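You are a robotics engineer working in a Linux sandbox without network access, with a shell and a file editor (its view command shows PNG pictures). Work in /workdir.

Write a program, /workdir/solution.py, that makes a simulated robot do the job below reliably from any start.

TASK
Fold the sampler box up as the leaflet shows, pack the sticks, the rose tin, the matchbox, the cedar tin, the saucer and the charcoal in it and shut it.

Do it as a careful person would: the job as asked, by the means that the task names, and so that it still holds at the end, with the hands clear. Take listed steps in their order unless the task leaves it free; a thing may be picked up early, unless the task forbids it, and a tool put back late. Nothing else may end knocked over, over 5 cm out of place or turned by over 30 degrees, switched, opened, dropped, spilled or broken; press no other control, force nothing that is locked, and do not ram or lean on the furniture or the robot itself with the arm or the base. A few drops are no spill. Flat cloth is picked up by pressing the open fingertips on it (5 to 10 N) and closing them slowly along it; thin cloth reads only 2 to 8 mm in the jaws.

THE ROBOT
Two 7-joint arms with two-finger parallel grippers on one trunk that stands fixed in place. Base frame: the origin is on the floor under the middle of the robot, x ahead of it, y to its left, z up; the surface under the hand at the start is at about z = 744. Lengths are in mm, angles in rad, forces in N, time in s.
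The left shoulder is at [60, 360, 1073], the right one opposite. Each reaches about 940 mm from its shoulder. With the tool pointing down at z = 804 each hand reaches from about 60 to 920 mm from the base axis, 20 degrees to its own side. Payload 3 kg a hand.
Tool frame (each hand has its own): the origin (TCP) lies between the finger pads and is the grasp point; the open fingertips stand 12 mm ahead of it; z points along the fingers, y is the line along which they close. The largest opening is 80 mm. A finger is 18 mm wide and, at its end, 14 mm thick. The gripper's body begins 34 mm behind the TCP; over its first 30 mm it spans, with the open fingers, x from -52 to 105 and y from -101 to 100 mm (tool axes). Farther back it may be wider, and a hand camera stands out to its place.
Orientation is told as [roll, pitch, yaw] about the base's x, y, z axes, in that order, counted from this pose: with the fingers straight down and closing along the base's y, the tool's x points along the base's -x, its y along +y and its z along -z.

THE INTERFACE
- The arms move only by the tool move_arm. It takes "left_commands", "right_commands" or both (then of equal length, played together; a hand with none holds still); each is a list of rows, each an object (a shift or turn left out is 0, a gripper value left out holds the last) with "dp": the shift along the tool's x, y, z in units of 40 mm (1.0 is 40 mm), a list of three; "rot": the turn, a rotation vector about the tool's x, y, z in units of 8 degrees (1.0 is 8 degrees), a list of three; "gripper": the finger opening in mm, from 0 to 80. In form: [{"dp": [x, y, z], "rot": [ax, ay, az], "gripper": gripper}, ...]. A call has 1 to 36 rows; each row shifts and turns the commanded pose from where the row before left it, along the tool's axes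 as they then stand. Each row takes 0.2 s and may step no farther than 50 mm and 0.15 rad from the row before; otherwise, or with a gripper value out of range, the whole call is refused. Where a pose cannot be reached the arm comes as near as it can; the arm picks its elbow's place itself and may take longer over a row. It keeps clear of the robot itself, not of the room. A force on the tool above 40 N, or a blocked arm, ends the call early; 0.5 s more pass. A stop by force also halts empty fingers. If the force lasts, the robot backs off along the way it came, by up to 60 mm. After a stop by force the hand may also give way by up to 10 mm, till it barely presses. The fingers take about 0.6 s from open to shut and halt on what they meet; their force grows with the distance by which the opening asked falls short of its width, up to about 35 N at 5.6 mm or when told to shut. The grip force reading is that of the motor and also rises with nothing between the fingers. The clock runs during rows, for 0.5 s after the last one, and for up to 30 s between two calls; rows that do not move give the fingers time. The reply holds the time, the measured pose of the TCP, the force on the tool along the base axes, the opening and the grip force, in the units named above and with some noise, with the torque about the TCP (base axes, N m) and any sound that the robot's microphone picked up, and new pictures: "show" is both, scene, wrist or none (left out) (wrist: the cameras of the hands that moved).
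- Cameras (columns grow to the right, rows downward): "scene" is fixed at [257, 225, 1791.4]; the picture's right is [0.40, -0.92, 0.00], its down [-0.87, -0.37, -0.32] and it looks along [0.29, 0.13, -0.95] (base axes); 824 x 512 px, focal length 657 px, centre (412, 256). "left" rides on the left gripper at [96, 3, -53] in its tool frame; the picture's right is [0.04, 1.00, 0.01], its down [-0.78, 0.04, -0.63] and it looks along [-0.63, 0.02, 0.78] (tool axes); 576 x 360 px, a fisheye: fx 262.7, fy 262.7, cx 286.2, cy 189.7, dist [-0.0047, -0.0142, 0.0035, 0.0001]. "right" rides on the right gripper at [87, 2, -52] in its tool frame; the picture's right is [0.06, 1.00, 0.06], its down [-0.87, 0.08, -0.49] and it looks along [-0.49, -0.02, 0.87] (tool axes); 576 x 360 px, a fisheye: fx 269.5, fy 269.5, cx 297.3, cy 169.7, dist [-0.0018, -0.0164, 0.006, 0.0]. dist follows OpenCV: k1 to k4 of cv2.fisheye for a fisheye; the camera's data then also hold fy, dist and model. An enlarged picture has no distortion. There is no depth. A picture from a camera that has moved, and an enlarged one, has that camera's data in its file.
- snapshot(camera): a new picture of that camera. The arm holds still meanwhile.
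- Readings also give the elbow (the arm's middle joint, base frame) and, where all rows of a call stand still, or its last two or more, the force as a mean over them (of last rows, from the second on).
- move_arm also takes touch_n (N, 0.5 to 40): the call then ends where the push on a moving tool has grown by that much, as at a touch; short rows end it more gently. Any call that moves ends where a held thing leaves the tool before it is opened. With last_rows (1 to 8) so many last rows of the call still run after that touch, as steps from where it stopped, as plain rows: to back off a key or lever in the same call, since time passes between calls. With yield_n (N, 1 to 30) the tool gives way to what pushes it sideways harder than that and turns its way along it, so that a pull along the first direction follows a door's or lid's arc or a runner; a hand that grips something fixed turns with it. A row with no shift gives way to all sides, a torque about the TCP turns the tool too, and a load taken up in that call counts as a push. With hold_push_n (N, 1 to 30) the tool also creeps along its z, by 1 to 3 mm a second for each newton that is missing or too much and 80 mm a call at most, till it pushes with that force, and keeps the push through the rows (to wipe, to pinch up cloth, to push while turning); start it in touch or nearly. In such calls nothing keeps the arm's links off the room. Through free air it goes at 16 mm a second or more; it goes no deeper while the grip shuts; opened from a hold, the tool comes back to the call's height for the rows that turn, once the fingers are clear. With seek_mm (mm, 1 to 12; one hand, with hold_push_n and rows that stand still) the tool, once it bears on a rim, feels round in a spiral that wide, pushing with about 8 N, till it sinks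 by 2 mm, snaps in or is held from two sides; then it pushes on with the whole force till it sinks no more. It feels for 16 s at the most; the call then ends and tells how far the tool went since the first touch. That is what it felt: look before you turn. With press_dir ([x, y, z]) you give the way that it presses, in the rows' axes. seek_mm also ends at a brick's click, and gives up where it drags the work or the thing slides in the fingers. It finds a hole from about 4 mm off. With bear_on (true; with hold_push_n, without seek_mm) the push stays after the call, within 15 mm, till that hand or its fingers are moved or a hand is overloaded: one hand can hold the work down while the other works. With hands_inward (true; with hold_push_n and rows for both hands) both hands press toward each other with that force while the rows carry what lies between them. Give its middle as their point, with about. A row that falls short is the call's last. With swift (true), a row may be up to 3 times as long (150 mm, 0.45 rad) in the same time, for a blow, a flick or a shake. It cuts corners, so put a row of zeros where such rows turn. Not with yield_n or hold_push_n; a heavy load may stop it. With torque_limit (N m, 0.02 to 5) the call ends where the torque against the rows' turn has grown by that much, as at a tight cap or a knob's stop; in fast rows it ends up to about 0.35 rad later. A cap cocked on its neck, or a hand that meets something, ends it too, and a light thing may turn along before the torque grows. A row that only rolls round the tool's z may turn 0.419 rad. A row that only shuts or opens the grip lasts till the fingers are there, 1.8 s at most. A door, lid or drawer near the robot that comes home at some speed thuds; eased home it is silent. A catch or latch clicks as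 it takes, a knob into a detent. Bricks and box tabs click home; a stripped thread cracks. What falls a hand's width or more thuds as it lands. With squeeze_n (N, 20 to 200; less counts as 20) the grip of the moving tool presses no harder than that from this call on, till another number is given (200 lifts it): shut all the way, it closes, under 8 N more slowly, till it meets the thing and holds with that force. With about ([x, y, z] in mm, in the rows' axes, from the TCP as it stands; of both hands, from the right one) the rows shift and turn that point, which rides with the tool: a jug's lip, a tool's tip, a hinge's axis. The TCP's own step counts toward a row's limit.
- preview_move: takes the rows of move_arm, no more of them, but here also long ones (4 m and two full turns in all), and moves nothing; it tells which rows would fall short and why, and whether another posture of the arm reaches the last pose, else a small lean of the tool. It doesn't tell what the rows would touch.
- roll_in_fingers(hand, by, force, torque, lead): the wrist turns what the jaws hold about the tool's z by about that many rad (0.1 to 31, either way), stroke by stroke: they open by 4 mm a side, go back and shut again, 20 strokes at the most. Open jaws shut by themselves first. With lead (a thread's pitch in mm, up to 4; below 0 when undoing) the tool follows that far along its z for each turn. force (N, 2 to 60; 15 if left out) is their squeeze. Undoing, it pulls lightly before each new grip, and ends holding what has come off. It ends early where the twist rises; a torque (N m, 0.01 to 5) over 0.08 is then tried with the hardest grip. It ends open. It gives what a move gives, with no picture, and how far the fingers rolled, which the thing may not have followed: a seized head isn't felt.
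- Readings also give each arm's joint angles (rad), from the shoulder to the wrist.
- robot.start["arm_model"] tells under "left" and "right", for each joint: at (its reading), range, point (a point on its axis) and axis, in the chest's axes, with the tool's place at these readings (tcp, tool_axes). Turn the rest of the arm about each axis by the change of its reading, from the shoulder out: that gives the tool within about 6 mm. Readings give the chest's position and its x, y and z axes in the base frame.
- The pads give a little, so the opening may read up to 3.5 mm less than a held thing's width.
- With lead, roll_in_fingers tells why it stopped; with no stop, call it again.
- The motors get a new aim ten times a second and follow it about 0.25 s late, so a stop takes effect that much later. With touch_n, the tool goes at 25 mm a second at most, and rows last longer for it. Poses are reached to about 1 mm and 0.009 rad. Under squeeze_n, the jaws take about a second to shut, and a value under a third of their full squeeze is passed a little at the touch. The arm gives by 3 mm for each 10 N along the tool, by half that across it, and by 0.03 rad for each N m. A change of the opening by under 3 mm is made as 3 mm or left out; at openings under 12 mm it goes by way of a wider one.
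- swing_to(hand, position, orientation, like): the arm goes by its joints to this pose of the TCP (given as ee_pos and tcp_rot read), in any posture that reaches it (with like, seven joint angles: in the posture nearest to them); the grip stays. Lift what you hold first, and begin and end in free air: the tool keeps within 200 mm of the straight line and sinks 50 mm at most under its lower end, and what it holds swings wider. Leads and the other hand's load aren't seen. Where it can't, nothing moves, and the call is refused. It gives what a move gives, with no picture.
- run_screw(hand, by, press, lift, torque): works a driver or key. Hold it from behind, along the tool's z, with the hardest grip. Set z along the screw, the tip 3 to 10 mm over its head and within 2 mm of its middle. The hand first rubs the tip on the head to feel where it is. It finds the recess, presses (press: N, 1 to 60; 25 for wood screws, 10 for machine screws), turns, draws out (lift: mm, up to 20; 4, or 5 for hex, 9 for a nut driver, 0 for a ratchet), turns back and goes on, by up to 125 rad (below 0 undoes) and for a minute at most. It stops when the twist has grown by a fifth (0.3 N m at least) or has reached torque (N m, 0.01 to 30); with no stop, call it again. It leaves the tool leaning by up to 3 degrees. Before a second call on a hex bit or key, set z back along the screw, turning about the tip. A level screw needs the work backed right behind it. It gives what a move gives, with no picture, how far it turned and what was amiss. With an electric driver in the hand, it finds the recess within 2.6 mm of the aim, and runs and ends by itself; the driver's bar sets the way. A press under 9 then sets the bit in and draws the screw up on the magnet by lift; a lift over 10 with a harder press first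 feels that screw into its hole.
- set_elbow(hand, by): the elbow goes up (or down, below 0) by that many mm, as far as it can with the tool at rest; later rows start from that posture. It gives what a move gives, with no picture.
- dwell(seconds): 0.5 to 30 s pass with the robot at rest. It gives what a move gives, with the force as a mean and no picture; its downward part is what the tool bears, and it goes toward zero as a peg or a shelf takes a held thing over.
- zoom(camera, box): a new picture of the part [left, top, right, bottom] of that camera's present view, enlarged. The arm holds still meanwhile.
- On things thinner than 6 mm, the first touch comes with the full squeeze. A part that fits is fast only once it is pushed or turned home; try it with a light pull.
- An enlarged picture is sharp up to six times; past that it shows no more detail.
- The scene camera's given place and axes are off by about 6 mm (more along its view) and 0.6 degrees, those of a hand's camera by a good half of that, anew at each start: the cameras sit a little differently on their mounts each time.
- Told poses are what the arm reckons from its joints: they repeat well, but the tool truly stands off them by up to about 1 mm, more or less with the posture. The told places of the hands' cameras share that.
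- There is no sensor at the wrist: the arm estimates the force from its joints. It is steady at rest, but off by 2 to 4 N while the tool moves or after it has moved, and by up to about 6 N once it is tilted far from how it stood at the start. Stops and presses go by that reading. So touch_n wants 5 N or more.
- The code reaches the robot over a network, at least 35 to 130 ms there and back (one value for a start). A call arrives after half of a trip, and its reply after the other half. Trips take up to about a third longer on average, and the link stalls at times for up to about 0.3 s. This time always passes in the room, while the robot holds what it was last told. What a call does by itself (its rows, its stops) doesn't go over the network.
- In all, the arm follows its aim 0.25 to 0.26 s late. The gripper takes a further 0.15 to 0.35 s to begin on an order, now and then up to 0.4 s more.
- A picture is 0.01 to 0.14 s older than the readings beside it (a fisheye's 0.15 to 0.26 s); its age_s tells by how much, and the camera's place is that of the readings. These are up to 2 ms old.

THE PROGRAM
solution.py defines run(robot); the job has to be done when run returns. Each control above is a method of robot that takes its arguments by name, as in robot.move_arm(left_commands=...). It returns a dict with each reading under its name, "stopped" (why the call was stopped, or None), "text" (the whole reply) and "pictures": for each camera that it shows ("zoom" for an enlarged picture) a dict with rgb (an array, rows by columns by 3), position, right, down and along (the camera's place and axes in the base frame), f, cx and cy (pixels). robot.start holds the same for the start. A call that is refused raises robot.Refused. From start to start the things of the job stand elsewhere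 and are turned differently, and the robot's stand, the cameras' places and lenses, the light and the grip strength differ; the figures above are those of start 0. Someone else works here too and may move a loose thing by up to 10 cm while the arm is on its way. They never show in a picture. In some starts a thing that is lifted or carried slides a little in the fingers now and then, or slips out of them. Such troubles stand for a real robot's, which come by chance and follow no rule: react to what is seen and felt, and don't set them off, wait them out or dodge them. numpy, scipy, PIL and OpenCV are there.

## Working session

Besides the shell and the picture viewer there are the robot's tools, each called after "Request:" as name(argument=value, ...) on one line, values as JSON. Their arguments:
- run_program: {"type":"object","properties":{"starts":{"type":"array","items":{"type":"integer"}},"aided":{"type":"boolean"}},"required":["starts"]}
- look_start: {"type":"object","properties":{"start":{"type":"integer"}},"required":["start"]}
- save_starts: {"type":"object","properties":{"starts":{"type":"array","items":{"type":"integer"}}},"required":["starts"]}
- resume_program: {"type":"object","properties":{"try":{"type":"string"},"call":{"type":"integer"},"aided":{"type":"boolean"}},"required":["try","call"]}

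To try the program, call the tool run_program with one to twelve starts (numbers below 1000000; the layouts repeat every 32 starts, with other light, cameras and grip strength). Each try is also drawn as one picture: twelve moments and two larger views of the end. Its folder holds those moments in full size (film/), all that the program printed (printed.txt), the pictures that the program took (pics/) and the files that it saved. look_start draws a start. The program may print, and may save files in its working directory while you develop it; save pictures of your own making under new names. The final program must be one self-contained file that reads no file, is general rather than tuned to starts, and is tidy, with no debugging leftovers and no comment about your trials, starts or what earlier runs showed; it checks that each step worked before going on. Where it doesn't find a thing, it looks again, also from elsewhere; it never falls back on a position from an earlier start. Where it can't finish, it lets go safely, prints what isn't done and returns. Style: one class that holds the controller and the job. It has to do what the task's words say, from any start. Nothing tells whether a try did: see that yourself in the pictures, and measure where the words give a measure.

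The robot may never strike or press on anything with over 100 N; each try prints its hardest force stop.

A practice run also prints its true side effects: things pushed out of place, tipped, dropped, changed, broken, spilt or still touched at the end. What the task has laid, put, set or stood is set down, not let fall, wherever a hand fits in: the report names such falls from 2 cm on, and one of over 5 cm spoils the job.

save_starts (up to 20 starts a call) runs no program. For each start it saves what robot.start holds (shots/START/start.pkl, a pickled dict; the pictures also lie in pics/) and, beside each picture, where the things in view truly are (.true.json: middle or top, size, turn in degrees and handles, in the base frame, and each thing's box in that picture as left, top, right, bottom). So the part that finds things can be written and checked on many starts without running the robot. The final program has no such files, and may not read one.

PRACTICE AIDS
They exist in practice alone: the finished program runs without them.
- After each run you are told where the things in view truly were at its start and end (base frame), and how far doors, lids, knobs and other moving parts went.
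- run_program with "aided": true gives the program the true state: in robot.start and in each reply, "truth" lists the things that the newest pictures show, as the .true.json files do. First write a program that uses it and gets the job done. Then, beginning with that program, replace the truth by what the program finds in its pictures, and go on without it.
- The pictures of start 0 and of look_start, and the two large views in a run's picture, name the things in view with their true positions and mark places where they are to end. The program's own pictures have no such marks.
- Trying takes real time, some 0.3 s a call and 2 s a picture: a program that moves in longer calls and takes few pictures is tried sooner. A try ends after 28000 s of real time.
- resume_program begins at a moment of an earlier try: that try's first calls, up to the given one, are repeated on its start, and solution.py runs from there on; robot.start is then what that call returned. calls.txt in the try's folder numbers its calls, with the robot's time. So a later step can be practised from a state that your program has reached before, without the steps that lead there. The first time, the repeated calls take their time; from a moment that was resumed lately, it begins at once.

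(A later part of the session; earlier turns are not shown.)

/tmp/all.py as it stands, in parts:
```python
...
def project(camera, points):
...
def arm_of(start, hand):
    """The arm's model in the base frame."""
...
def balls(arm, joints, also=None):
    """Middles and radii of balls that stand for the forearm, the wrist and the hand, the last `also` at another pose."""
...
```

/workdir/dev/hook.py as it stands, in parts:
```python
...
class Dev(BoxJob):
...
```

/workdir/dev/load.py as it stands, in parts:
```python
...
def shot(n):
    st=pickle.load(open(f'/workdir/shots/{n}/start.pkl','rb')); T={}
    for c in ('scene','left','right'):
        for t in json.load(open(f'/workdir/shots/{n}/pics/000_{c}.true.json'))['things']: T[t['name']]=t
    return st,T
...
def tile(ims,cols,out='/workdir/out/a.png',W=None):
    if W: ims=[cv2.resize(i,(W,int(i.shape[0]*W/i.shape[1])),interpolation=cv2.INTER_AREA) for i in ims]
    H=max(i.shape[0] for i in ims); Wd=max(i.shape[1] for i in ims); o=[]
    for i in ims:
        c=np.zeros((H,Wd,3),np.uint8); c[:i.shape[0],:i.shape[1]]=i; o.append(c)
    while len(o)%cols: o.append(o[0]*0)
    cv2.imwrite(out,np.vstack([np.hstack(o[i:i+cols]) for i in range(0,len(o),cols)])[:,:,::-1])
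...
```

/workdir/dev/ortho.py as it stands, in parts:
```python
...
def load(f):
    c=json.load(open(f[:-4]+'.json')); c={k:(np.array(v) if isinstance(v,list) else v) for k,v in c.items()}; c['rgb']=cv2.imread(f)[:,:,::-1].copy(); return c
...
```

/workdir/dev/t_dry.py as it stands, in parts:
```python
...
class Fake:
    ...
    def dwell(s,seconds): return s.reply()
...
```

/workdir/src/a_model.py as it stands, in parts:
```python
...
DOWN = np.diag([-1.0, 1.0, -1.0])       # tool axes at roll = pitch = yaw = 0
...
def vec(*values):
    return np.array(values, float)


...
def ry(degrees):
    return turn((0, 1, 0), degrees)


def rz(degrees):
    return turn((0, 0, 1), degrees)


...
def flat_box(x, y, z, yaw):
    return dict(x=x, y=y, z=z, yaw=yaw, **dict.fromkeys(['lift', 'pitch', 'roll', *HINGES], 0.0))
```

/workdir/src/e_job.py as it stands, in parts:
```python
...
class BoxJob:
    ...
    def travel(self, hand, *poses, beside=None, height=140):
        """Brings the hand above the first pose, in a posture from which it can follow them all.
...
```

Request:
run_program(starts=[21,13], aided=true)

```text
start 21: the program ran to its end; ended at 416 s after 291 calls; force stops 0; side effects: sampler front is still touched; sampler inner is still touched; sampler lid is still touched; picture: runs/069_start21/film.png
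truly, at the start (base frame, mm): sampler box middle [635.0, -20.0, 747.0], turned -4.0 degrees; sticks middle [550.0, -409.0, 756.0], turned -29.0 degrees; sampler box inside top [635.0, -18.0, 749.0], turned -4.0 degrees; rose tin middle [682.0, -443.0, 757.0], turned 38.0 degrees; matchbox middle [483.0, -472.0, 754.0], turned -109.0 degrees; cedar tin middle [712.0, -346.0, 757.0], turned 123.0 degrees; saucer middle [565.0, -300.0, 754.0], turned -157.0 degrees; charcoal middle [839.0, -440.0, 756.0], turned 105.0 degrees; sampler box left side middle [524.0, -12.0, 747.0], turned to 0.0 degrees (shut 90.0, open 0.0); sampler box left front ear middle [516.0, -124.0, 747.0], turned to -0.0 degrees (shut 90.0, open 0.0); sampler box left back ear middle [532.0, 99.0, 747.0], turned to 0.0 degrees (shut 90.0, open 0.0); sampler box front wall middle [627.0, -131.0, 747.0], turned to -0.0 degrees (shut 90.0, open 0.0); sampler box wall top middle [625.0, -158.0, 747.0], turned to -0.0 degrees (shut 90.0, open 0.0); sampler box inner wall middle [623.0, -186.0, 747.0], turned to 0.0 degrees (shut 90.0, open 0.0); sampler box back wall middle [643.0, 91.0, 747.0], turned to -0.0 degrees (shut 90.0, open 0.0); sampler box left lid wing middle [550.0, 208.0, 747.0], turned to 0.0 degrees (shut 90.0, open 0.0)
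truly, at the end (base frame, mm): sampler box middle [568.0, -9.0, 747.0], turned -9.0 degrees; sticks middle [550.0, -409.0, 756.0], turned -29.0 degrees; sampler box inside top [568.0, -7.0, 749.0], turned -9.0 degrees; rose tin middle [682.0, -443.0, 757.0], turned 38.0 degrees; matchbox middle [483.0, -472.0, 754.0], turned -109.0 degrees; cedar tin middle [712.0, -346.0, 757.0], turned 123.0 degrees; charcoal middle [839.0, -440.0, 756.0], turned 105.0 degrees; sampler box inner wall middle [555.0, -88.0, 773.0], turned to 92.5 degrees (shut 90.0, open 0.0); sampler box front wall middle [554.0, -94.0, 772.0], turned to 89.7 degrees (shut 90.0, open 0.0); sampler box wall top middle [554.0, -91.0, 797.0], turned to 88.1 degrees (shut 90.0, open 0.0); sampler box back wall middle [586.0, 101.0, 748.0], turned to 0.7 degrees (shut 90.0, open 0.0); sampler box right front ear middle [611.0, -100.0, 772.0], turned to 89.6 degrees (shut 90.0, open 0.0); sampler box left back ear middle [524.0, 87.0, 772.0], turned to 82.2 degrees (shut 90.0, open 0.0); sampler box right back ear middle [641.0, 68.0, 772.0], turned to 80.4 degrees (shut 90.0, open 0.0); sampler box lid middle [603.0, 202.0, 773.0], turned to 17.1 degrees (shut 90.0, open 0.0); sampler box left side middle [482.0, 6.0, 772.0], turned to 89.2 degrees (shut 90.0, open 0.0)
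truly, parts that move: sampler box left side turns from 90 (shut) to 0 (open) degrees: 0 at the start, 0 to 133.8 on the way, 89.2 at the end; sampler box left front ear turns from 90 (shut) to 0 (open) degrees: -0 at the start, -0 to 109.3 on the way, 89.6 at the end; sampler box left back ear turns from 90 (shut) to 0 (open) degrees: 0 at the start, 0 to 82.4 on the way, 82.2 at the end; sampler box front wall turns from 90 (shut) to 0 (open) degrees: -0 at the start, -0 to 90.8 on the way, 89.7 at the end; sampler box wall top turns from 90 (shut) to 0 (open) degrees: -0 at the start, -0 to 98.8 on the way, 88.1 at the end; sampler box inner wall turns from 90 (shut) to 0 (open) degrees: 0 at the start, 0 to 107.7 on the way, 92.5 at the end; sampler box back wall turns from 90 (shut) to 0 (open) degrees: -0 at the start, -2.4 to 2.5 on the way, 0.7 at the end; sampler box left lid wing turns from 90 (shut) to 0 (open) degrees: 0 at the start, 0 to 0 on the way, 0 at the end
raise back wall: the back wall stands at -1 degrees
raise back wall: the back wall stands at 10 degrees
raise back wall: the back wall stands at 4 degrees
raise back wall: the back wall stands at 9 degrees

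start 13: the program ran to its end; ended at 97 s after 71 calls; force stops 0; side effects: none; picture: runs/069_start13/film.png
truly, at the start (base frame, mm): sampler box middle [523.0, 68.0, 743.0], turned 6.0 degrees; sticks middle [540.0, -236.0, 752.0], turned 82.0 degrees; sampler box inside top [523.0, 70.0, 745.0], turned 6.0 degrees; rose tin middle [461.0, -243.0, 753.0], turned 53.0 degrees; matchbox middle [767.0, -218.0, 750.0], turned 65.0 degrees; cedar tin middle [608.0, -287.0, 753.0], turned -16.0 degrees; saucer middle [559.0, -356.0, 750.0], turned 43.0 degrees; charcoal middle [729.0, -320.0, 752.0], turned -134.0 degrees; box leaflet middle [777.0, 85.0, 874.0], turned -86.0 degrees; sampler box right side middle [634.0, 81.0, 743.0], turned to 0.0 degrees (shut 90.0, open 0.0); sampler box back wall middle [511.0, 179.0, 743.0], turned to -0.0 degrees (shut 90.0, open 0.0); sampler box right back ear middle [621.0, 191.0, 743.0], turned to 0.0 degrees (shut 90.0, open 0.0); sampler box front wall middle [535.0, -42.0, 743.0], turned to -0.0 degrees (shut 90.0, open 0.0); sampler box right front ear middle [646.0, -31.0, 743.0], turned to -0.0 degrees (shut 90.0, open 0.0); sampler box left side middle [413.0, 56.0, 743.0], turned to 0.0 degrees (shut 90.0, open 0.0); sampler box left back ear middle [401.0, 166.0, 743.0], turned to 0.0 degrees (shut 90.0, open 0.0)
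truly, at the end (base frame, mm): sampler box middle [523.0, 68.0, 743.0], turned 6.0 degrees; sticks middle [540.0, -236.0, 752.0], turned 82.0 degrees; sampler box inside top [523.0, 70.0, 745.0], turned 6.0 degrees; rose tin middle [461.0, -243.0, 753.0], turned 53.0 degrees; matchbox middle [767.0, -218.0, 750.0], turned 65.0 degrees; cedar tin middle [608.0, -287.0, 753.0], turned -16.0 degrees; saucer middle [559.0, -356.0, 750.0], turned 43.0 degrees; charcoal middle [729.0, -320.0, 752.0], turned -134.0 degrees; green leaf bowl middle [398.0, 580.0, 757.0], turned -107.0 degrees; yellow leaf bowl middle [491.0, 586.0, 757.0], turned -72.0 degrees; pink leaf bowl middle [576.0, 592.0, 757.0], turned -122.0 degrees; sampler box lid flap middle [488.0, 385.0, 743.0], turned to 0.0 degrees (shut 90.0, open 0.0); sampler box inner wall middle [541.0, -97.0, 743.0], turned to 0.0 degrees (shut 90.0, open 0.0); sampler box wall top middle [538.0, -70.0, 743.0], turned to 0.0 degrees (shut 90.0, open 0.0); sampler box right front ear middle [646.0, -31.0, 743.0], turned to 0.0 degrees (shut 90.0, open 0.0); sampler box front wall middle [535.0, -42.0, 743.0], turned to 0.0 degrees (shut 90.0, open 0.0)
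truly, parts that move: sampler box right side turns from 90 (shut) to 0 (open) degrees: 0 at the start, 0 to 0 on the way, 0 at the end; sampler box back wall turns from 90 (shut) to 0 (open) degrees: -0 at the start, -0 to -0 on the way, -0 at the end; sampler box right back ear turns from 90 (shut) to 0 (open) degrees: 0 at the start, 0 to 0 on the way, 0 at the end; sampler box front wall turns from 90 (shut) to 0 (open) degrees: -0 at the start, -0 to -0 on the way, 0 at the end; sampler box right front ear turns from 90 (shut) to 0 (open) degrees: -0 at the start, -0 to -0 on the way, 0 at the end; sampler box left side turns from 90 (shut) to 0 (open) degrees: 0 at the start, 0 to 0 on the way, -0 at the end; sampler box left back ear turns from 90 (shut) to 0 (open) degrees: 0 at the start, 0 to 0 on the way, -0 at the end; sampler box left lid wing turns from 90 (shut) to 0 (open) degrees: 0 at the start, 0 to 0 on the way, 0 at the end
clear space: the right arm was stopped on its way
clear space: the right arm was stopped on its way
clear space: the right arm was stopped on its way
clear space: the right arm was stopped on its way
```

```bash
cd /workdir; dev/lg 2; M=1 T=25 dev/lg 2 | head -28
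```

```text
#### runs/069_start13
== survey MARK 0 0s
  L #23 survey edge 170 skew 2.5 leaf -210([424 -210]) err[-0.4 -0.6 -0.5] y-0.3
== clear_space MARK 24 29s
  ! #28 ['the right forearm leant on something, up to 60 N', 'stopped (right hand): the arm was blocked; the commanded pose is now the measured one']
  S #28
!! SETBACK the right arm was stopped on its way [('clear_space', 1625), ('spot_things', 1829), ('spot_things', 1465)]
  L #31 setback  err[-0.4 -0.6 -0.5] y-0.3
  L #39 review:7 0.92 mv[0 0 -0] err[-0.5 -0.7 -0.5] y-0.2
  ! #41 ['the right forearm leant on something, up to 66 N', 'stopped (right hand): the arm was blocked; the commanded pose is now the measured one']
  S #41
!! SETBACK the right arm was stopped on its way [('clear_space', 1625), ('spot_things', 1829), ('spot_things', 1465)]
  L #44 setback  err[-0.5 -0.7 -0.5] y-0.2
  L #51 review:7 0.92 mv[0 -0 -0] err[-0.6 -0.5 -0.5] y-0.2 IW=-3(0)
  ! #53 ['the right forearm leant on something, up to 79 N', 'hardest press of base, trunk or arm so far: 46 N', 'stopped (right hand): the arm was blocked; the commanded pose is now the measured one']
  S #53
!! SETBACK the right arm was stopped on its way [('clear_space', 1625), ('spot_things', 1829), ('spot_things', 1465)]
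  L #56 setback  err[-0.6 -0.5 -0.5] y-0.2
  ! #57 ['hardest press of base, trunk or arm so far: 46 N']
  ! #58 ['hardest press of base, trunk or arm so far: 46 N']
  ! #59 ['hardest press of base, trunk or arm so far: 46 N']
  ! #60 ['hardest press of base, trunk or arm so far: 46 N']
  ! #61 ['hardest press of base, trunk or arm so far: 46 N']
  L #63 review:7 0.92 mv[-0 0 -0] err[-0.6 -0.8 -0.5] y-0.2 WT=3(0)
  ! #64 ['hardest press of base, trunk or arm so far: 46 N']
  ! #65 ['the right forearm leant on something, up to 64 N', 'hardest press of base, trunk or arm so far: 46 N', 'stopped (right hand): the arm was blocked; the commanded pose is now the measured one']
  S #65
!! SETBACK the right arm was stopped on its way [('clear_space', 1625), ('spot_things', 1829), ('spot_things', 1465)]
  L #68 setback  err[-0.6 -0.8 -0.5] y-0.2
!! FAIL RuntimeError('dev stop') [('attempt', 1744), ('let_go', 1841)]
  ! q left [0.552, -0.862, -1.059, 2.686, -0.815, 1.136, 0.115]
  ! q right [-0.974, 0.417, 1.307, 2.007, -0.445, 1.086, 0.051]
  L #71 fail  err[-0.6 -0.8 -0.5] y-0.2
clear space: the right arm was stopped on its way
clear space: the right arm was stopped on its way
clear space: the right arm was stopped on its way
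#### runs/069_start21
== survey MARK 0 0s
  L #23 survey edge 164 skew 5.0 leaf -244 err[1.0 -0.3 0.4] y0.1
== clear_space MARK 24 28s
  S #36 sti[0.8 -1.2 -0.1]y0 ros[1.6 -2.3 -0.1] mat[0.4 -0.2 -0.1]y0 ced[1.8 -1.5 -0.1] sau[0.9 -2.2 -0.1] cha[1.6 -1.2 -0.1]y-1
  L #42 review:7 0.92 mv[-0 0 0] err[1.1 -0.4 0.4] y0.1
== raise_near_side MARK 43 48s
  L #52 draw_to_edge:20 0.89 mv[1 -1 -0] err[-0.1 -0.5 0.4] y0.2
  L #62 raise_near_sid:21 0.88 mv[4 -1 0] err[-0.4 -0.2 -0.6] y-0.1 NS=63(65)
  L #65 raise_near_sid:24 0.93 mv[0 -0 0] err[0.3 -0.6 -0.6] y0.4 NS=132
== raise_far_side MARK 69 87s
  L #72 raise_far_side:16 0.76 mv[0 -1 0] err[-0.0 -0.3 0.4] y0.1 NS=68
  L #82 raise_far_side:27 0.75 mv[-3 0 1] err[0.1 -0.0 0.4] y0.1 FS=82(84)
  L #85 raise_far_side:30 0.82 mv[1 1 0] err[0.3 -0.7 -0.6] y-0.0 FS=135
== fold_front_ears MARK 90 127s
  L #93 shift_blank:5 0.75 mv[-1 -6 -0] err[1.3 -0.4 0.4] y0.1 FS=89
  L #99 fold_front_ear:12 0.88 mv[1 2 -0] err[1.3 -0.4 0.4] y0.4 NFE=57
  L #102 shift_blank:5 0.86 mv[-1 -5 -0] err[0.3 -0.6 0.4] y0.4
  L #108 fold_front_ear:12 0.88 mv[-0 1 0] err[1.3 -1.5 -0.6] y-0.0 FFE=77(79)
== roll_front_wall MARK 109 168s
  L #112 shift_blank:5 0.87 mv[-2 -4 0] err[1.9 -1.7 -0.6] y-0.2 FBE=-3(-0)
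  L #121 roll_front_wal:30 0.86 mv[-1 -2 -1] err[1.9 -2.7 -0.6] y0.4 FW=75(78) WT=24 IW=10(6) NFE=86(84) FFE=89
  L #128 roll_front_wal:38 0.89 mv[4 -5 2] err[0.7 -1.5 -0.6] y0.0 FW=91 WT=94(97) IW=35(31) NS=84? NFE=86(90)
== lock_front_wall MARK 132 230s
  L #144 lock_front_wal:18 0.61 mv[7 1 0] err[-0.7 -0.3 0.4] y-0.1 WT=69(72) IW=110(108) NS=85(88)
  ! #148 ['heard: click, click']
  L #153 lock_front_wal:28 0.64 mv[-1 -1 -0] err[0.9 -0.5 0.4] y0.2 WT=111(90) IW=80(90)
== fold_back_ears MARK 155 276s
  L #165 shift_tray:11 0.72 mv[-0 -0 -0] err[0.3 -0.3 -0.6] y0.4 WT=91 IW=91 NFE=90
  L #170 fold_back_ears:5 0.91 mv[0 0 0] err[0.8 -0.2 0.4] y0.4 NS=89? NBE=81
  L #175 shift_tray:11 0.93 mv[1 -0 -0] err[0.6 -0.1 -0.6] y0.3
  L #180 fold_back_ears:5 0.90 mv[-0 -1 -0] err[0.7 0.8 -0.6] y0.3 FBE=79
== raise_back_wall MARK 181 329s
  L #186 shift_tray:11 0.91 mv[0 -0 -0] err[0.8 0.1 -0.6] y0.4
  L #195 raise_back_wal:19 0.93 mv[1 1 -1] err[-0.2 -0.5 -0.6] y0.0 IW=89(91) lid=20?
!! SETBACK the back wall stands at -1 degrees [('raise_back_wall', 1367), ('require', 991)]
  L #198 setback  err[-0.2 -0.5 -0.6] y0.0 lid=20(17)
  L #208 review:7 0.89 mv[-2 -0 0] err[1.4 -0.3 -0.6] y-0.3 WT=110(89) IW=70(90) lid=17 NFE=85? FFE=92(90)
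  L #217 shift_tray:11 0.89 mv[0 -0 -0] err[1.7 0.1 -0.6] y0.3
  L #225 raise_back_wal:19 0.52 mv[1 -0 -1] err[0.2 0.2 -0.6] y0.8 BW=10(1) lid=14(17)
!! SETBACK the back wall stands at 10 degrees [('raise_back_wall', 1367), ('require', 991)]
  L #228 setback  err[0.2 0.2 -0.6] y0.8
  L #238 review:7 0.89 mv[-1 0 0] err[1.0 -0.0 -0.6] y0.5 BW=2?
  L #247 shift_tray:11 0.86 mv[-0 -0 -0] err[1.3 0.0 -0.6] y0.3
  L #255 raise_back_wal:19 0.46 mv[1 -0 -0] err[1.4 0.4 -0.6] y0.6
!! SETBACK the back wall stands at 4 degrees [('raise_back_wall', 1367), ('require', 991)]
  L #258 setback  err[1.4 0.4 -0.6] y0.6
  L #268 review:7 0.88 mv[0 0 0] err[1.5 -0.7 -0.6] y0.4 lid=17
  L #277 shift_tray:11 0.88 mv[0 -0 -0] err[1.6 0.0 -0.6] y0.4
  L #285 raise_back_wal:19 0.80 mv[1 -0 -0] err[0.3 -0.8 -0.6] y0.9 BW=9(1) lid=9(17)
!! SETBACK the back wall stands at 9 degrees [('raise_back_wall', 1367), ('require', 991)]
  L #288 setback  err[0.3 -0.8 -0.6] y0.9
!! FAIL RuntimeError('dev stop') [('attempt', 1744), ('let_go', 1841)]
  ! q left [-0.826, 1.278, 1.1, 2.084, -0.721, 0.511, -1.169]
  ! q right [-0.384, 0.824, 0.859, 2.077, -0.998, 0.726, -1.836]
  L #291 fail  err[0.3 -0.8 -0.6] y0.9
raise back wall: the back wall stands at 10 degrees
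raise back wall: the back wall stands at 4 degrees
raise back wall: the back wall stands at 9 degrees
#### runs/069_start13
  ! #53 ['the right forearm leant on something, up to 79 N', 'hardest press of base, trunk or arm so far: 46 N', 'stopped (right hand): the arm was blocked; the commanded pose is now the measured one']
  S #53
!! SETBACK the right arm was stopped on its way [('clear_space', 1625), ('spot_things', 1829), ('spot_things', 1465)]
  L #56 setback  err[-0.6 -0.5 -0.5] y-0.2
  ! #57 ['hardest press of base, trunk or arm so far: 46 N']
    m #57 let_go:8 l[-92 484 283] F[0 0 -2] w79.5 c614
  ! #58 ['hardest press of base, trunk or arm so far: 46 N']
    m #58 let_go:8 r[66 -326 318] F[-1 -2 -2] w80.0 c609
  ! #59 ['hardest press of base, trunk or arm so far: 46 N']
    m #59 travel l[-20 230 270] F[0 1 -1] w79.5 [1.4 -0.8 -1.2 2.5 -0.8 1.2 -0.7] [103 580 1311]
  ! #60 ['hardest press of base, trunk or arm so far: 46 N']
    m #60 travel r[-20 -110 270] F[-1 -2 -1] w80.0 [-0.8 0.6 1.5 2.1 -0.7 1.2 -0.6] [254 -433 1325]
  ! #61 ['hardest press of base, trunk or arm so far: 46 N']
    m #61 review:6 l[-20 230 270] F[1 0 -1] w79.5 r[-20 -110 270] F[-1 -2 -1] w80.0 c275
  L #63 review:7 0.92 mv[-0 0 -0] err[-0.6 -0.8 -0.5] y-0.2 WT=3(0)
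  ! #64 ['hardest press of base, trunk or arm so far: 46 N']
    m #64 travel l[-92 484 238] F[-0 -1 -1] w79.5 [0.6 -0.9 -1.1 2.7 -0.8 1.1 0.1] [-85 533 1309]
  ! #65 ['the right forearm leant on something, up to 64 N', 'hardest press of base, trunk or arm so far: 46 N', 'stopped (right hand): the arm was blocked; the commanded pose is now the measured one']
  S #65
!! SETBACK the right arm was stopped on its way [('clear_space', 1625), ('spot_things', 1829), ('spot_things', 1465)]
  L #68 setback  err[-0.6 -0.8 -0.5] y-0.2
!! FAIL RuntimeError('dev stop') [('attempt', 1744), ('let_go', 1841)]
  ! q left [0.552, -0.862, -1.059, 2.686, -0.815, 1.136, 0.115]
  ! q right [-0.974, 0.417, 1.307, 2.007, -0.445, 1.086, 0.051]
  L #71 fail  err[-0.6 -0.8 -0.5] y-0.2
clear space: the right arm was stopped on its way
clear space: the right arm was stopped on its way
```

View /workdir/runs/069_start13/film.png

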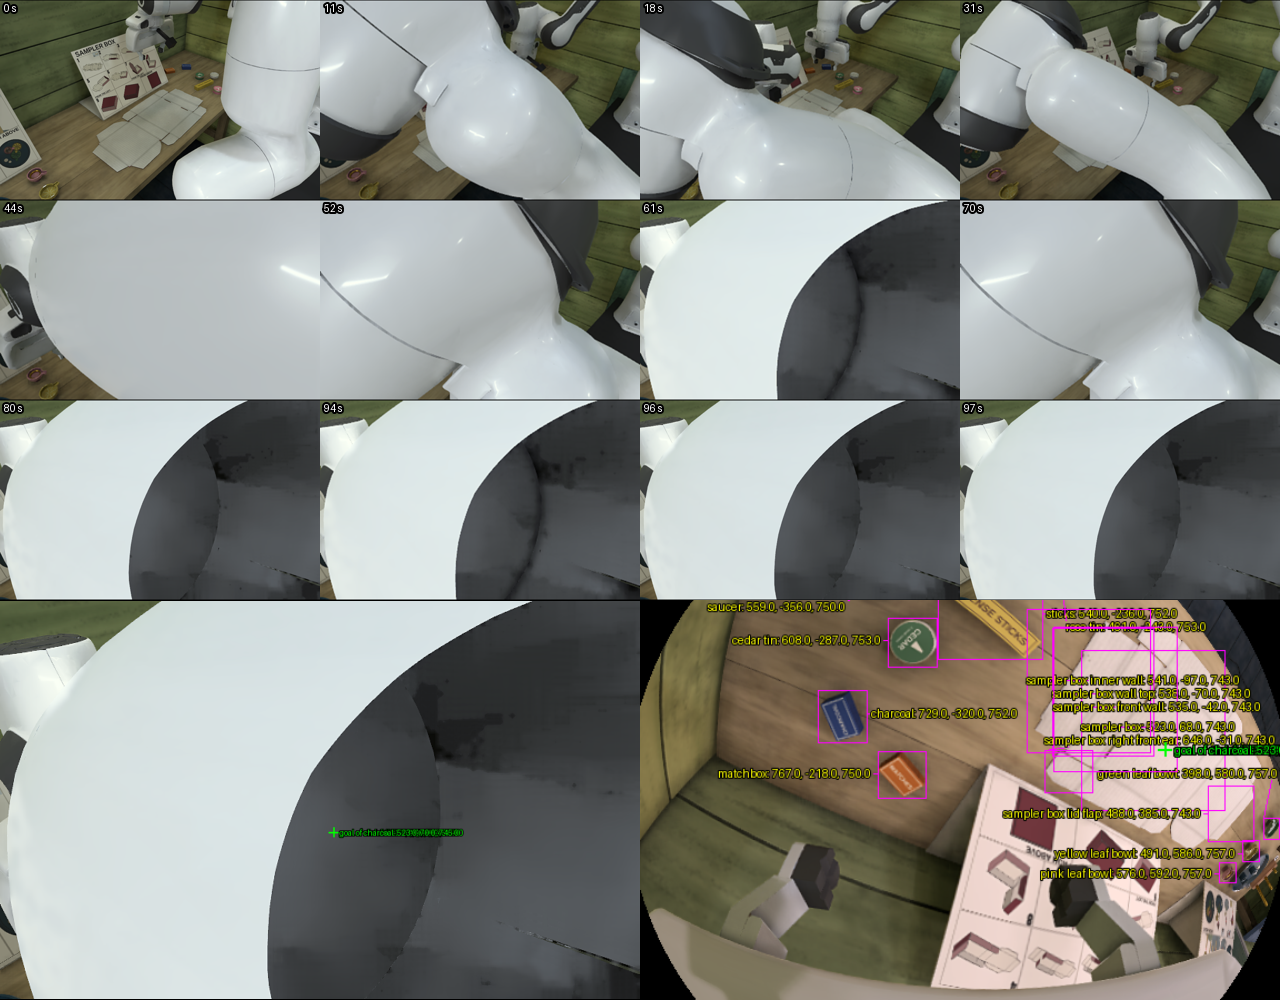

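```bash
cd /workdir; sed -n '/== raise_back_wall/,/SETBACK/p' runs/069_start21/log.txt | cut -c1-200; grep -n "def back_wall" -A25 dev/f.py
```

```text
== raise_back_wall MARK 181 329s
    m #182 shift_tray:7 r[0 -83 26] F[1 1 1] w9.6 c169
    m #183 shift_tray:9 r[0 -83 26] F[0 0 2] w9.6 c167
    m #184 shift_tray:10 r[0 -83 26] F[-2 -3 14] w9.6 c167
  L #186 shift_tray:11 0.91 mv[0 -0 -0] err[0.8 0.1 -0.6] y0.4
    m #187 raise_back_wal:13 l[45 120 129] F[1 -0 0] w0.0 r[0 -83 26] F[-3 -3 14] w9.6 c172
    m #188 travel l[-1 362 130] F[2 -1 -2] w0.0 [-1.3 1.2 1.3 2.0 -0.6 1.0 -1.5] [213 629 1177]
    m #189 raise_back_wal:14 r[0 -88 27] F[1 1 0] w9.6 c438
    m #190 raise_back_wal:15 l[0 328 43] F[3 8 0] w0.0 c375
    m #191 raise_back_wal:16 l[-0 325 51] F[1 1 -1] w0.0 r[0 -84 26] F[-0 -5 7] w9.6 c362
    m #192 raise_back_wal:17 l[-0 75 232] F[3 -1 -0] w0.0 c176
    m #193 raise_back_wal:18 l[0 94 45] F[3 -1 -1] w0.0 c193
  L #195 raise_back_wal:19 0.93 mv[1 1 -1] err[-0.2 -0.5 -0.6] y0.0 IW=89(91) lid=20?
!! SETBACK the back wall stands at -1 degrees [('raise_back_wall', 1367), ('require', 991)]
83:def back_wall(d):
84-    R=rx(-35)@rz(-90)
85-    P=lambda y,z:d.pose((0,y,z),R,(-9,0,-6))
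86-    A=lambda a,r=250:P(86.5+r*cs(a)[0],1.5+r*cs(a)[1])
87-    d.go('left',P(365,120)); d.go('right',HF(d,10)); d.go('left',P(365,62),P(328,62),step=10); d.rep('touch'); d.snap('left')
88-    d.path(left=[A(16)],right=[HF(d,0,0,-2)],turn=.06)
89-    d.go('left',*[A(a) for a in range(25,96,10)][:-1],A(92),step=25); d.rep('up'); d.snap('left'); d.zoom((0,150,50),240)
90-    d.go('left',*[A(a) for a in (75,60,45,30)],A(30,290)); d.snap('left');  d.zoom((0,150,50),240)
91-def tuck(d,hinge,out,yaw,w=30):
92-    """hinge: point on the hinge (flat lid), out: outward direction"""
93-    out=V(*out); c=V(0,86.5,1.5); ax=np.cross(V(0,0,1),out); sg=round(out@rz(yaw)[:,1])
94-    def P(u,v,l,b,f):
95-        p=V(*hinge)+u*out+V(0,0,v)
96-        return d.pose(c+rx(b)@(p-c),rx(b)@Rot.from_rotvec(ax*math.radians(l)).as_matrix()@rz(yaw),(0,f*sg*w/2,12))
97-    d.go('left',P(24,110,35,18,-1),grip=w); d.go('left',P(24,1.5,35,18,-1),step=15); d.go('left',P(7,1.5,35,18,-1),step=6); d.rep('forked'); d.snap('left')
98-    d.go('left',*[P(7*cs(a)[0]-1.5*cs(a)[1],7*cs(a)[1]+1.5*cs(a)[0],35-a,b,-1) for a,b in ((15,16),(30,12),(45,6),(55,0))],step=10,turn=.1); d.rep('bent'); d.snap('left')
99-    O=lambda a,r=26:(r*cs(a)[0]+1.5*cs(a)[1],r*cs(a)[1]-1.5*cs(a)[0])
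100-    d.go('left',P(18,18,0,0,1),P(2,23,4,0,1),P(*O(110),4,0,1),step=8); d.rep('up'); d.snap('left')
101-    d.go('left',*[P(*O(a),2,0,1) for a in (130,150,170)],step=6); d.go('left',P(-26,-3,2,0,1),step=3,hold=1); d.rep('flat'); d.snap('left')
102-    d.go('left',P(-22,20,0,0,1),P(-10,60,0,10,1),P(-10,120,0,18,1),step=20); d.snap('left'); d.zoom((0,150,50),240)
103-def tuck(d,hinge,out,yaw,pitch=8,l0=18):
104-    out=V(*out); ax=np.cross(V(0,0,1),out); sg=round(out@rz(yaw)[:,1])
105-    def P(u,z,l,f,w=80):
106-        return d.pose(V(*hinge,z)+u*out,Rot.from_rotvec(ax*math.radians(l)).as_matrix()@rz(yaw),(0,f*sg*w/2,12))
107-    zi=6+94*cs(l0)[1]
108-    d.go('left',P(-24,160,l0,-1),grip=80)
```

```bash
cd /workdir; grep -n "m #2[4-9]" runs/069_start13/log.txt | cut -c1-200; cd dev; cat > /tmp/a.py <<'E'
from load import *
st,T=shot(13); A=arm_of(st,'right'); q=np.array([[-0.974, 0.417, 1.307, 2.007, -0.445, 1.086, 0.051]])
L=pickle.load(open('../runs/069_start13/look031.pkl','rb')); e=L['edge']; print(e)
B=balls(A,q); print(np.c_[B[0][0],(B[0][0]-e[0])@rz(e[1]),B[1]])
tile([v['rgb'] for v in L['views']],2,W=800)
E
PYTHONPATH=. python3 /tmp/a.py; sed -n 26,30p ../runs/069_start13/calls.txt | cut -c1-400
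```

```text
15:    m #25 park:3 l[30 200 129] F[-0 -1 -1] w0.0 c265
16:    m #26 travel l[-92 484 238] F[-0 -1 -0] w0.0 [0.5 -0.8 -1.0 2.7 -0.8 1.1 0.1] [-79 513 1326]
17:    m #27 spot_things:8 r[0 -131 128] F[0 -1 -0] w80.0 c484
26 42.9 s swing_to
27 43.9 s move_arm
28 46.0 s swing_to
29 46.0 s snapshot
30 46.1 s snapshotTraceback (most recent call last):
  File "/tmp/a.py", line 1, in <module>
    from load import *
  File "/workdir/dev/load.py", line 2, in <module>
    _s=''.join(open(_f).read() for _f in sorted(glob.glob('/workdir/src/*.py'))); open('/tmp/all.py','w').write(_s); exec(compile(_s,'/tmp/all.py','exec'))
                                                                                                                     ~~~~^^^^^^^^^^^^^^^^^^^^^^^^^^^^^^^^^^
  File "/tmp/all.py", line 9, in <module>
    import cv2
ModuleNotFoundError: No module named 'cv2'
```

View /workdir/out/a.png

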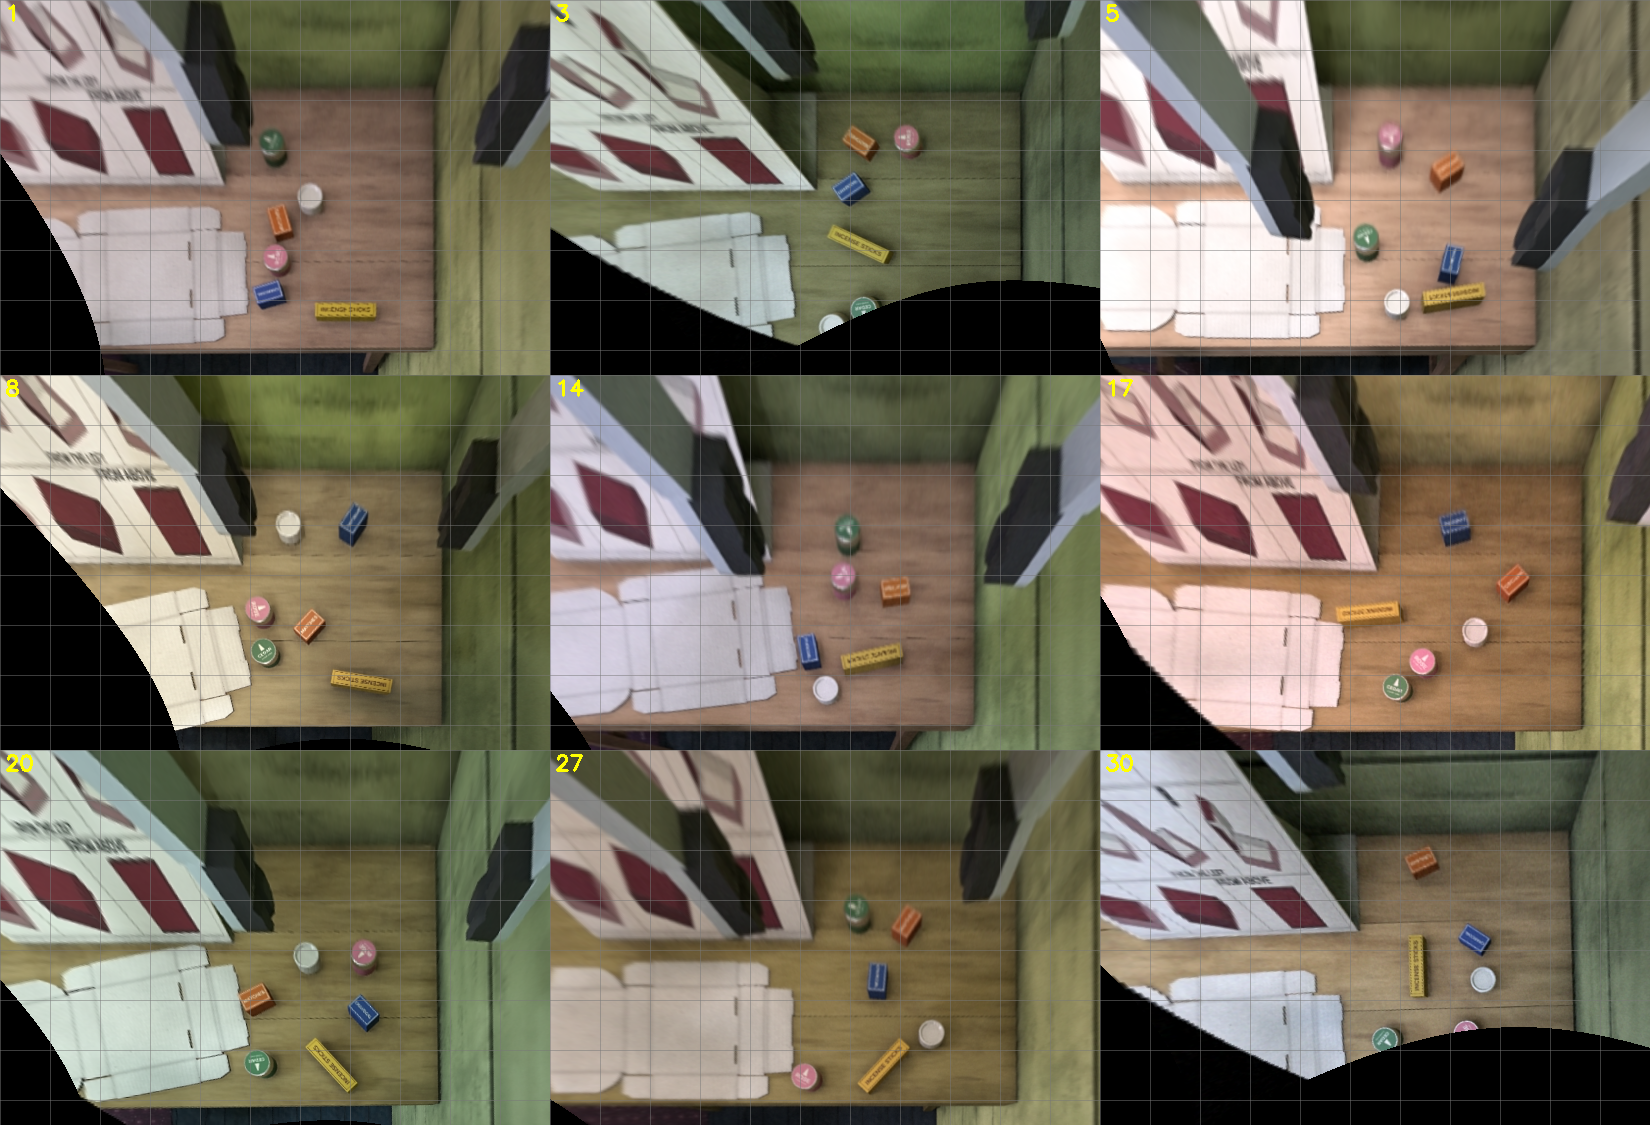

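```bash
cd /workdir/dev; cat > py <<'E'
#!/bin/bash
cd /workdir/dev; OMP_NUM_THREADS=1 exec python3 -u - "$@"
E
chmod +x py; ./py < /tmp/a.py
```

```text
[array([353.7,  57.5, 742. ]), np.float64(3.7513704226373106)]
[[ 209.  -437.4 1353.2 -176.8 -484.4  611.2   85. ]
 [ 336.3 -403.2 1367.8  -47.5 -458.6  625.8   62. ]
 [ 388.4 -336.5 1324.9    8.8 -395.4  582.9   55. ]
 [ 435.2 -243.8 1277.5   61.6 -306.   535.5   38. ]
 [ 505.1 -207.2 1234.1  133.8 -274.   492.1   55. ]
 [ 546.1 -275.9 1232.8  170.1 -345.3  490.8   55. ]
 [ 622.7 -231.  1274.1  249.5 -305.5  532.1   50. ]
 [ 621.5 -230.8 1224.1  248.4 -305.2  482.1   46. ]
 [ 620.3 -230.6 1174.2  247.2 -305.   432.2   46. ]
 [ 584.7 -166.6 1090.2  215.8 -238.8  348.2   34. ]
 [ 652.  -293.9 1088.1  274.6 -370.2  346.1   34. ]
 [ 627.4 -225.6 1099.   254.6 -300.5  357.    44. ]
 [ 537.  -273.3 1090.9  161.3 -342.1  348.9   28. ]
 [ 617.  -230.  1034.2  243.9 -304.2  292.2   25. ]]
```

View /workdir/out/a.png

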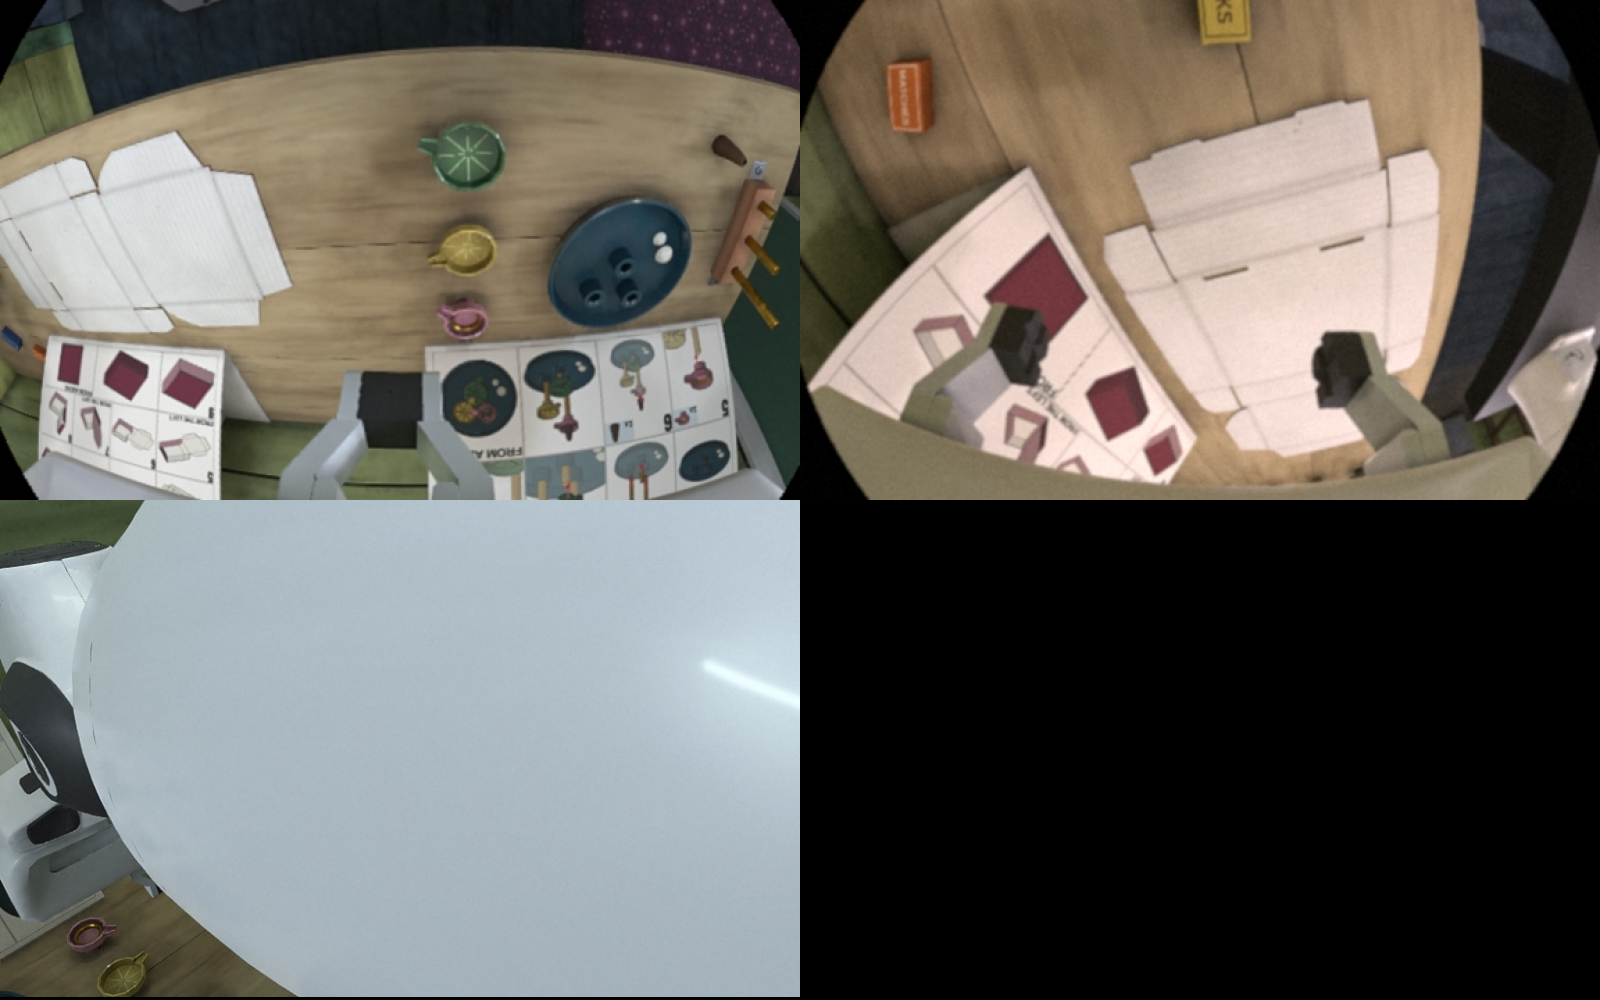

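```bash
cd /workdir/dev; ./py <<'E'
from load import *
ims=[]
for n in (13,21,3,18):
    st,T=shot(n); c=st['pictures']['scene']; im=c['rgb'].copy()
    if n==13:
        A=arm_of(st,'right'); B=balls(A,np.array([[-0.974, 0.417, 1.307, 2.007, -0.445, 1.086, 0.051]]))
        for p,r in zip(B[0][0],B[1]):
            q=project(c,p); cv2.circle(im,tuple(np.int32(q).tolist()),int(r*c['f']/((p-c['position'])@c['along'])),(255,0,0),1)
        print([k for k in T if 'sampler' not in k])
    ims.append(im)
tile(ims,2)
E
ls /workdir/runs/069_start13/film /workdir/runs/069_start13/pics | head -70 | tr '\n' ' '
```

```text
['sticks', 'rose tin', 'matchbox', 'cedar tin', 'saucer', 'charcoal', 'box leaflet']
/workdir/runs/069_start13/film: 00_0s.png 01_11s.png 02_18s.png 03_31s.png 04_44s.png 05_52s.png 06_61s.png 07_70s.png 08_80s.png 09_94s.png 10_96s.png 11_97s.png  /workdir/runs/069_start13/pics: 000_left.json 000_left.png 000_right.json 000_right.png 000_scene.json 000_scene.png 005_left.json 005_left.png 006_right.json 006_right.png 011_left.json 011_left.png 012_right.json 012_right.png 017_left.json 017_left.png 018_right.json 018_right.png 023_left.json 023_left.png 024_right.json 024_right.png 036_left.json 036_left.png 037_right.json 037_right.png 038_scene.json 038_scene.png 046_left.json 046_left.png 047_right.json 047_right.png 051_left.json 051_left.png 052_right.json 052_right.png 053_scene.json 053_scene.png 060_left.json 060_left.png 061_right.json 061_right.png 065_left.json 065_left.png 066_right.json 066_right.png 067_scene.json 067_scene.png 074_left.json 074_left.png 075_right.json 075_right.png 079_left.json 079_left.png 080_right.json 
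```

View /workdir/out/a.png

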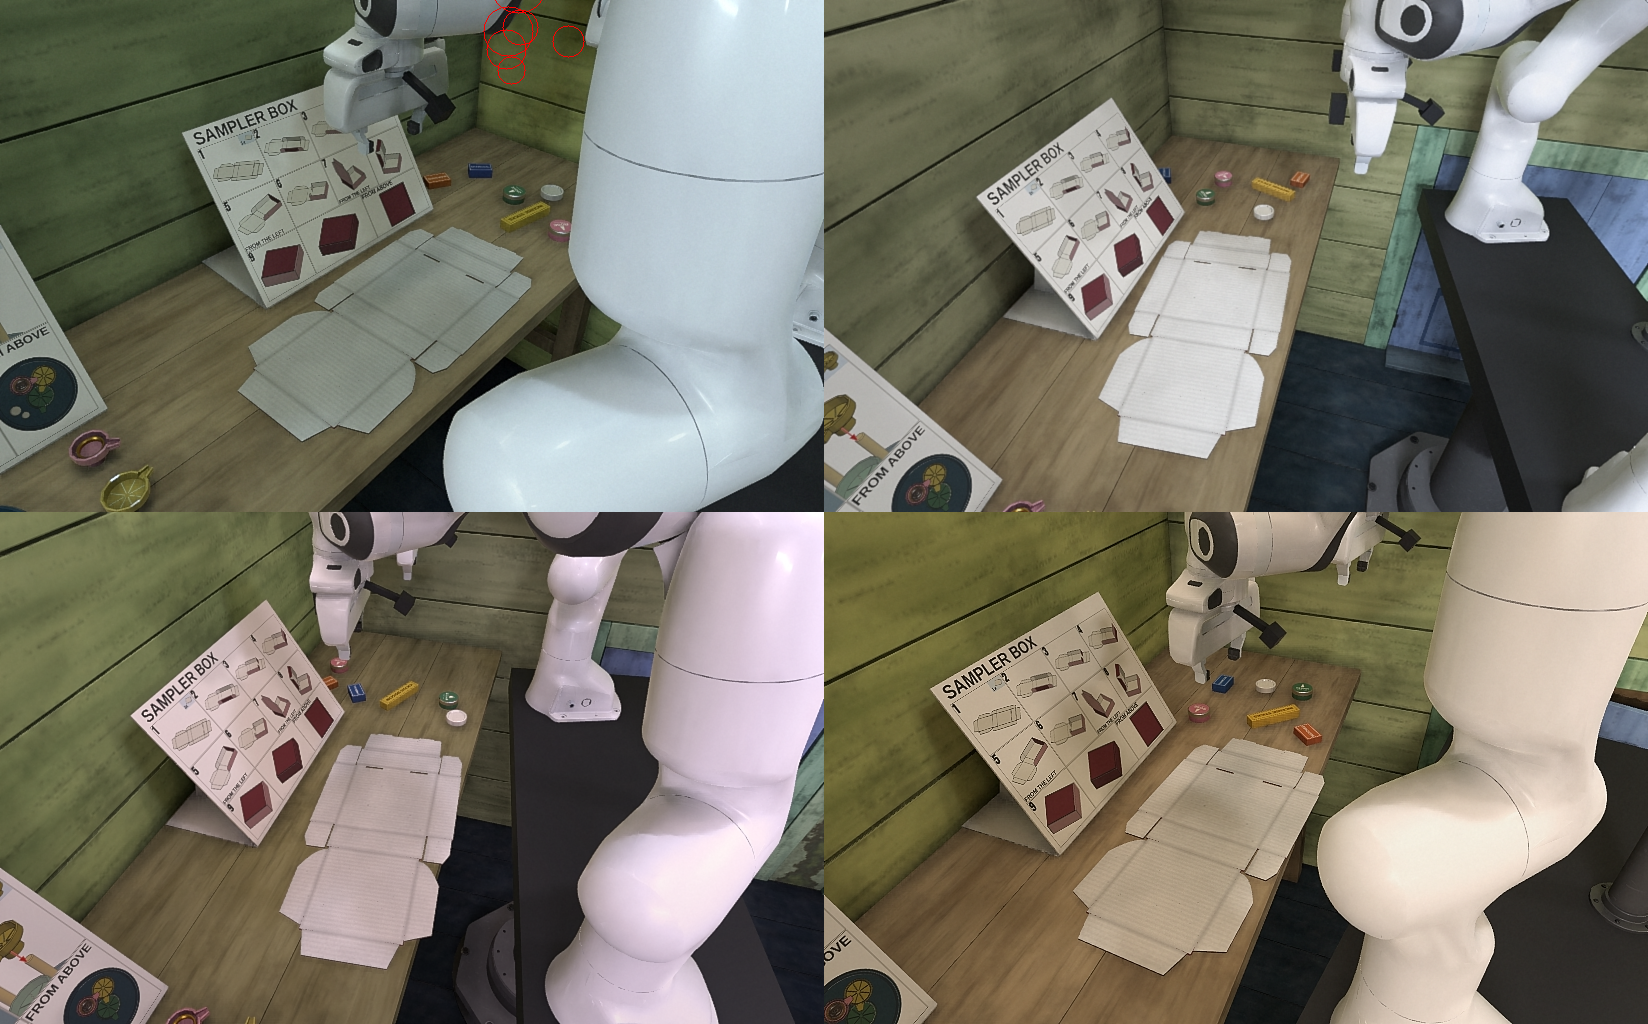

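```bash
cd /workdir; cat > dev/x.py <<'E'

def ceiling(s):
    s.edge=(vec(353.7,57.5,742),3.75); s.box=flat_box(523,68,742,6)
    for p,yaw,pitch in (((480,150,1150),-30,-80),((450,0,1250),-40,-110),((480,350,1250),0,-110),((480,350,1250),40,-100)):
        try: s.travel('left',(vec(*p),rz(yaw)@ry(pitch)@DOWN,None))
        except Setback as e: s.p('no',p,e); continue
        s.reading=s.robot.dwell(seconds=.5); s.robot.snapshot(camera='left')
Dev.ceiling=ceiling
Dev.steps=lambda s:[s.ceiling]
E
X=dev/x.py dev/build
```

```text
(no output)
```

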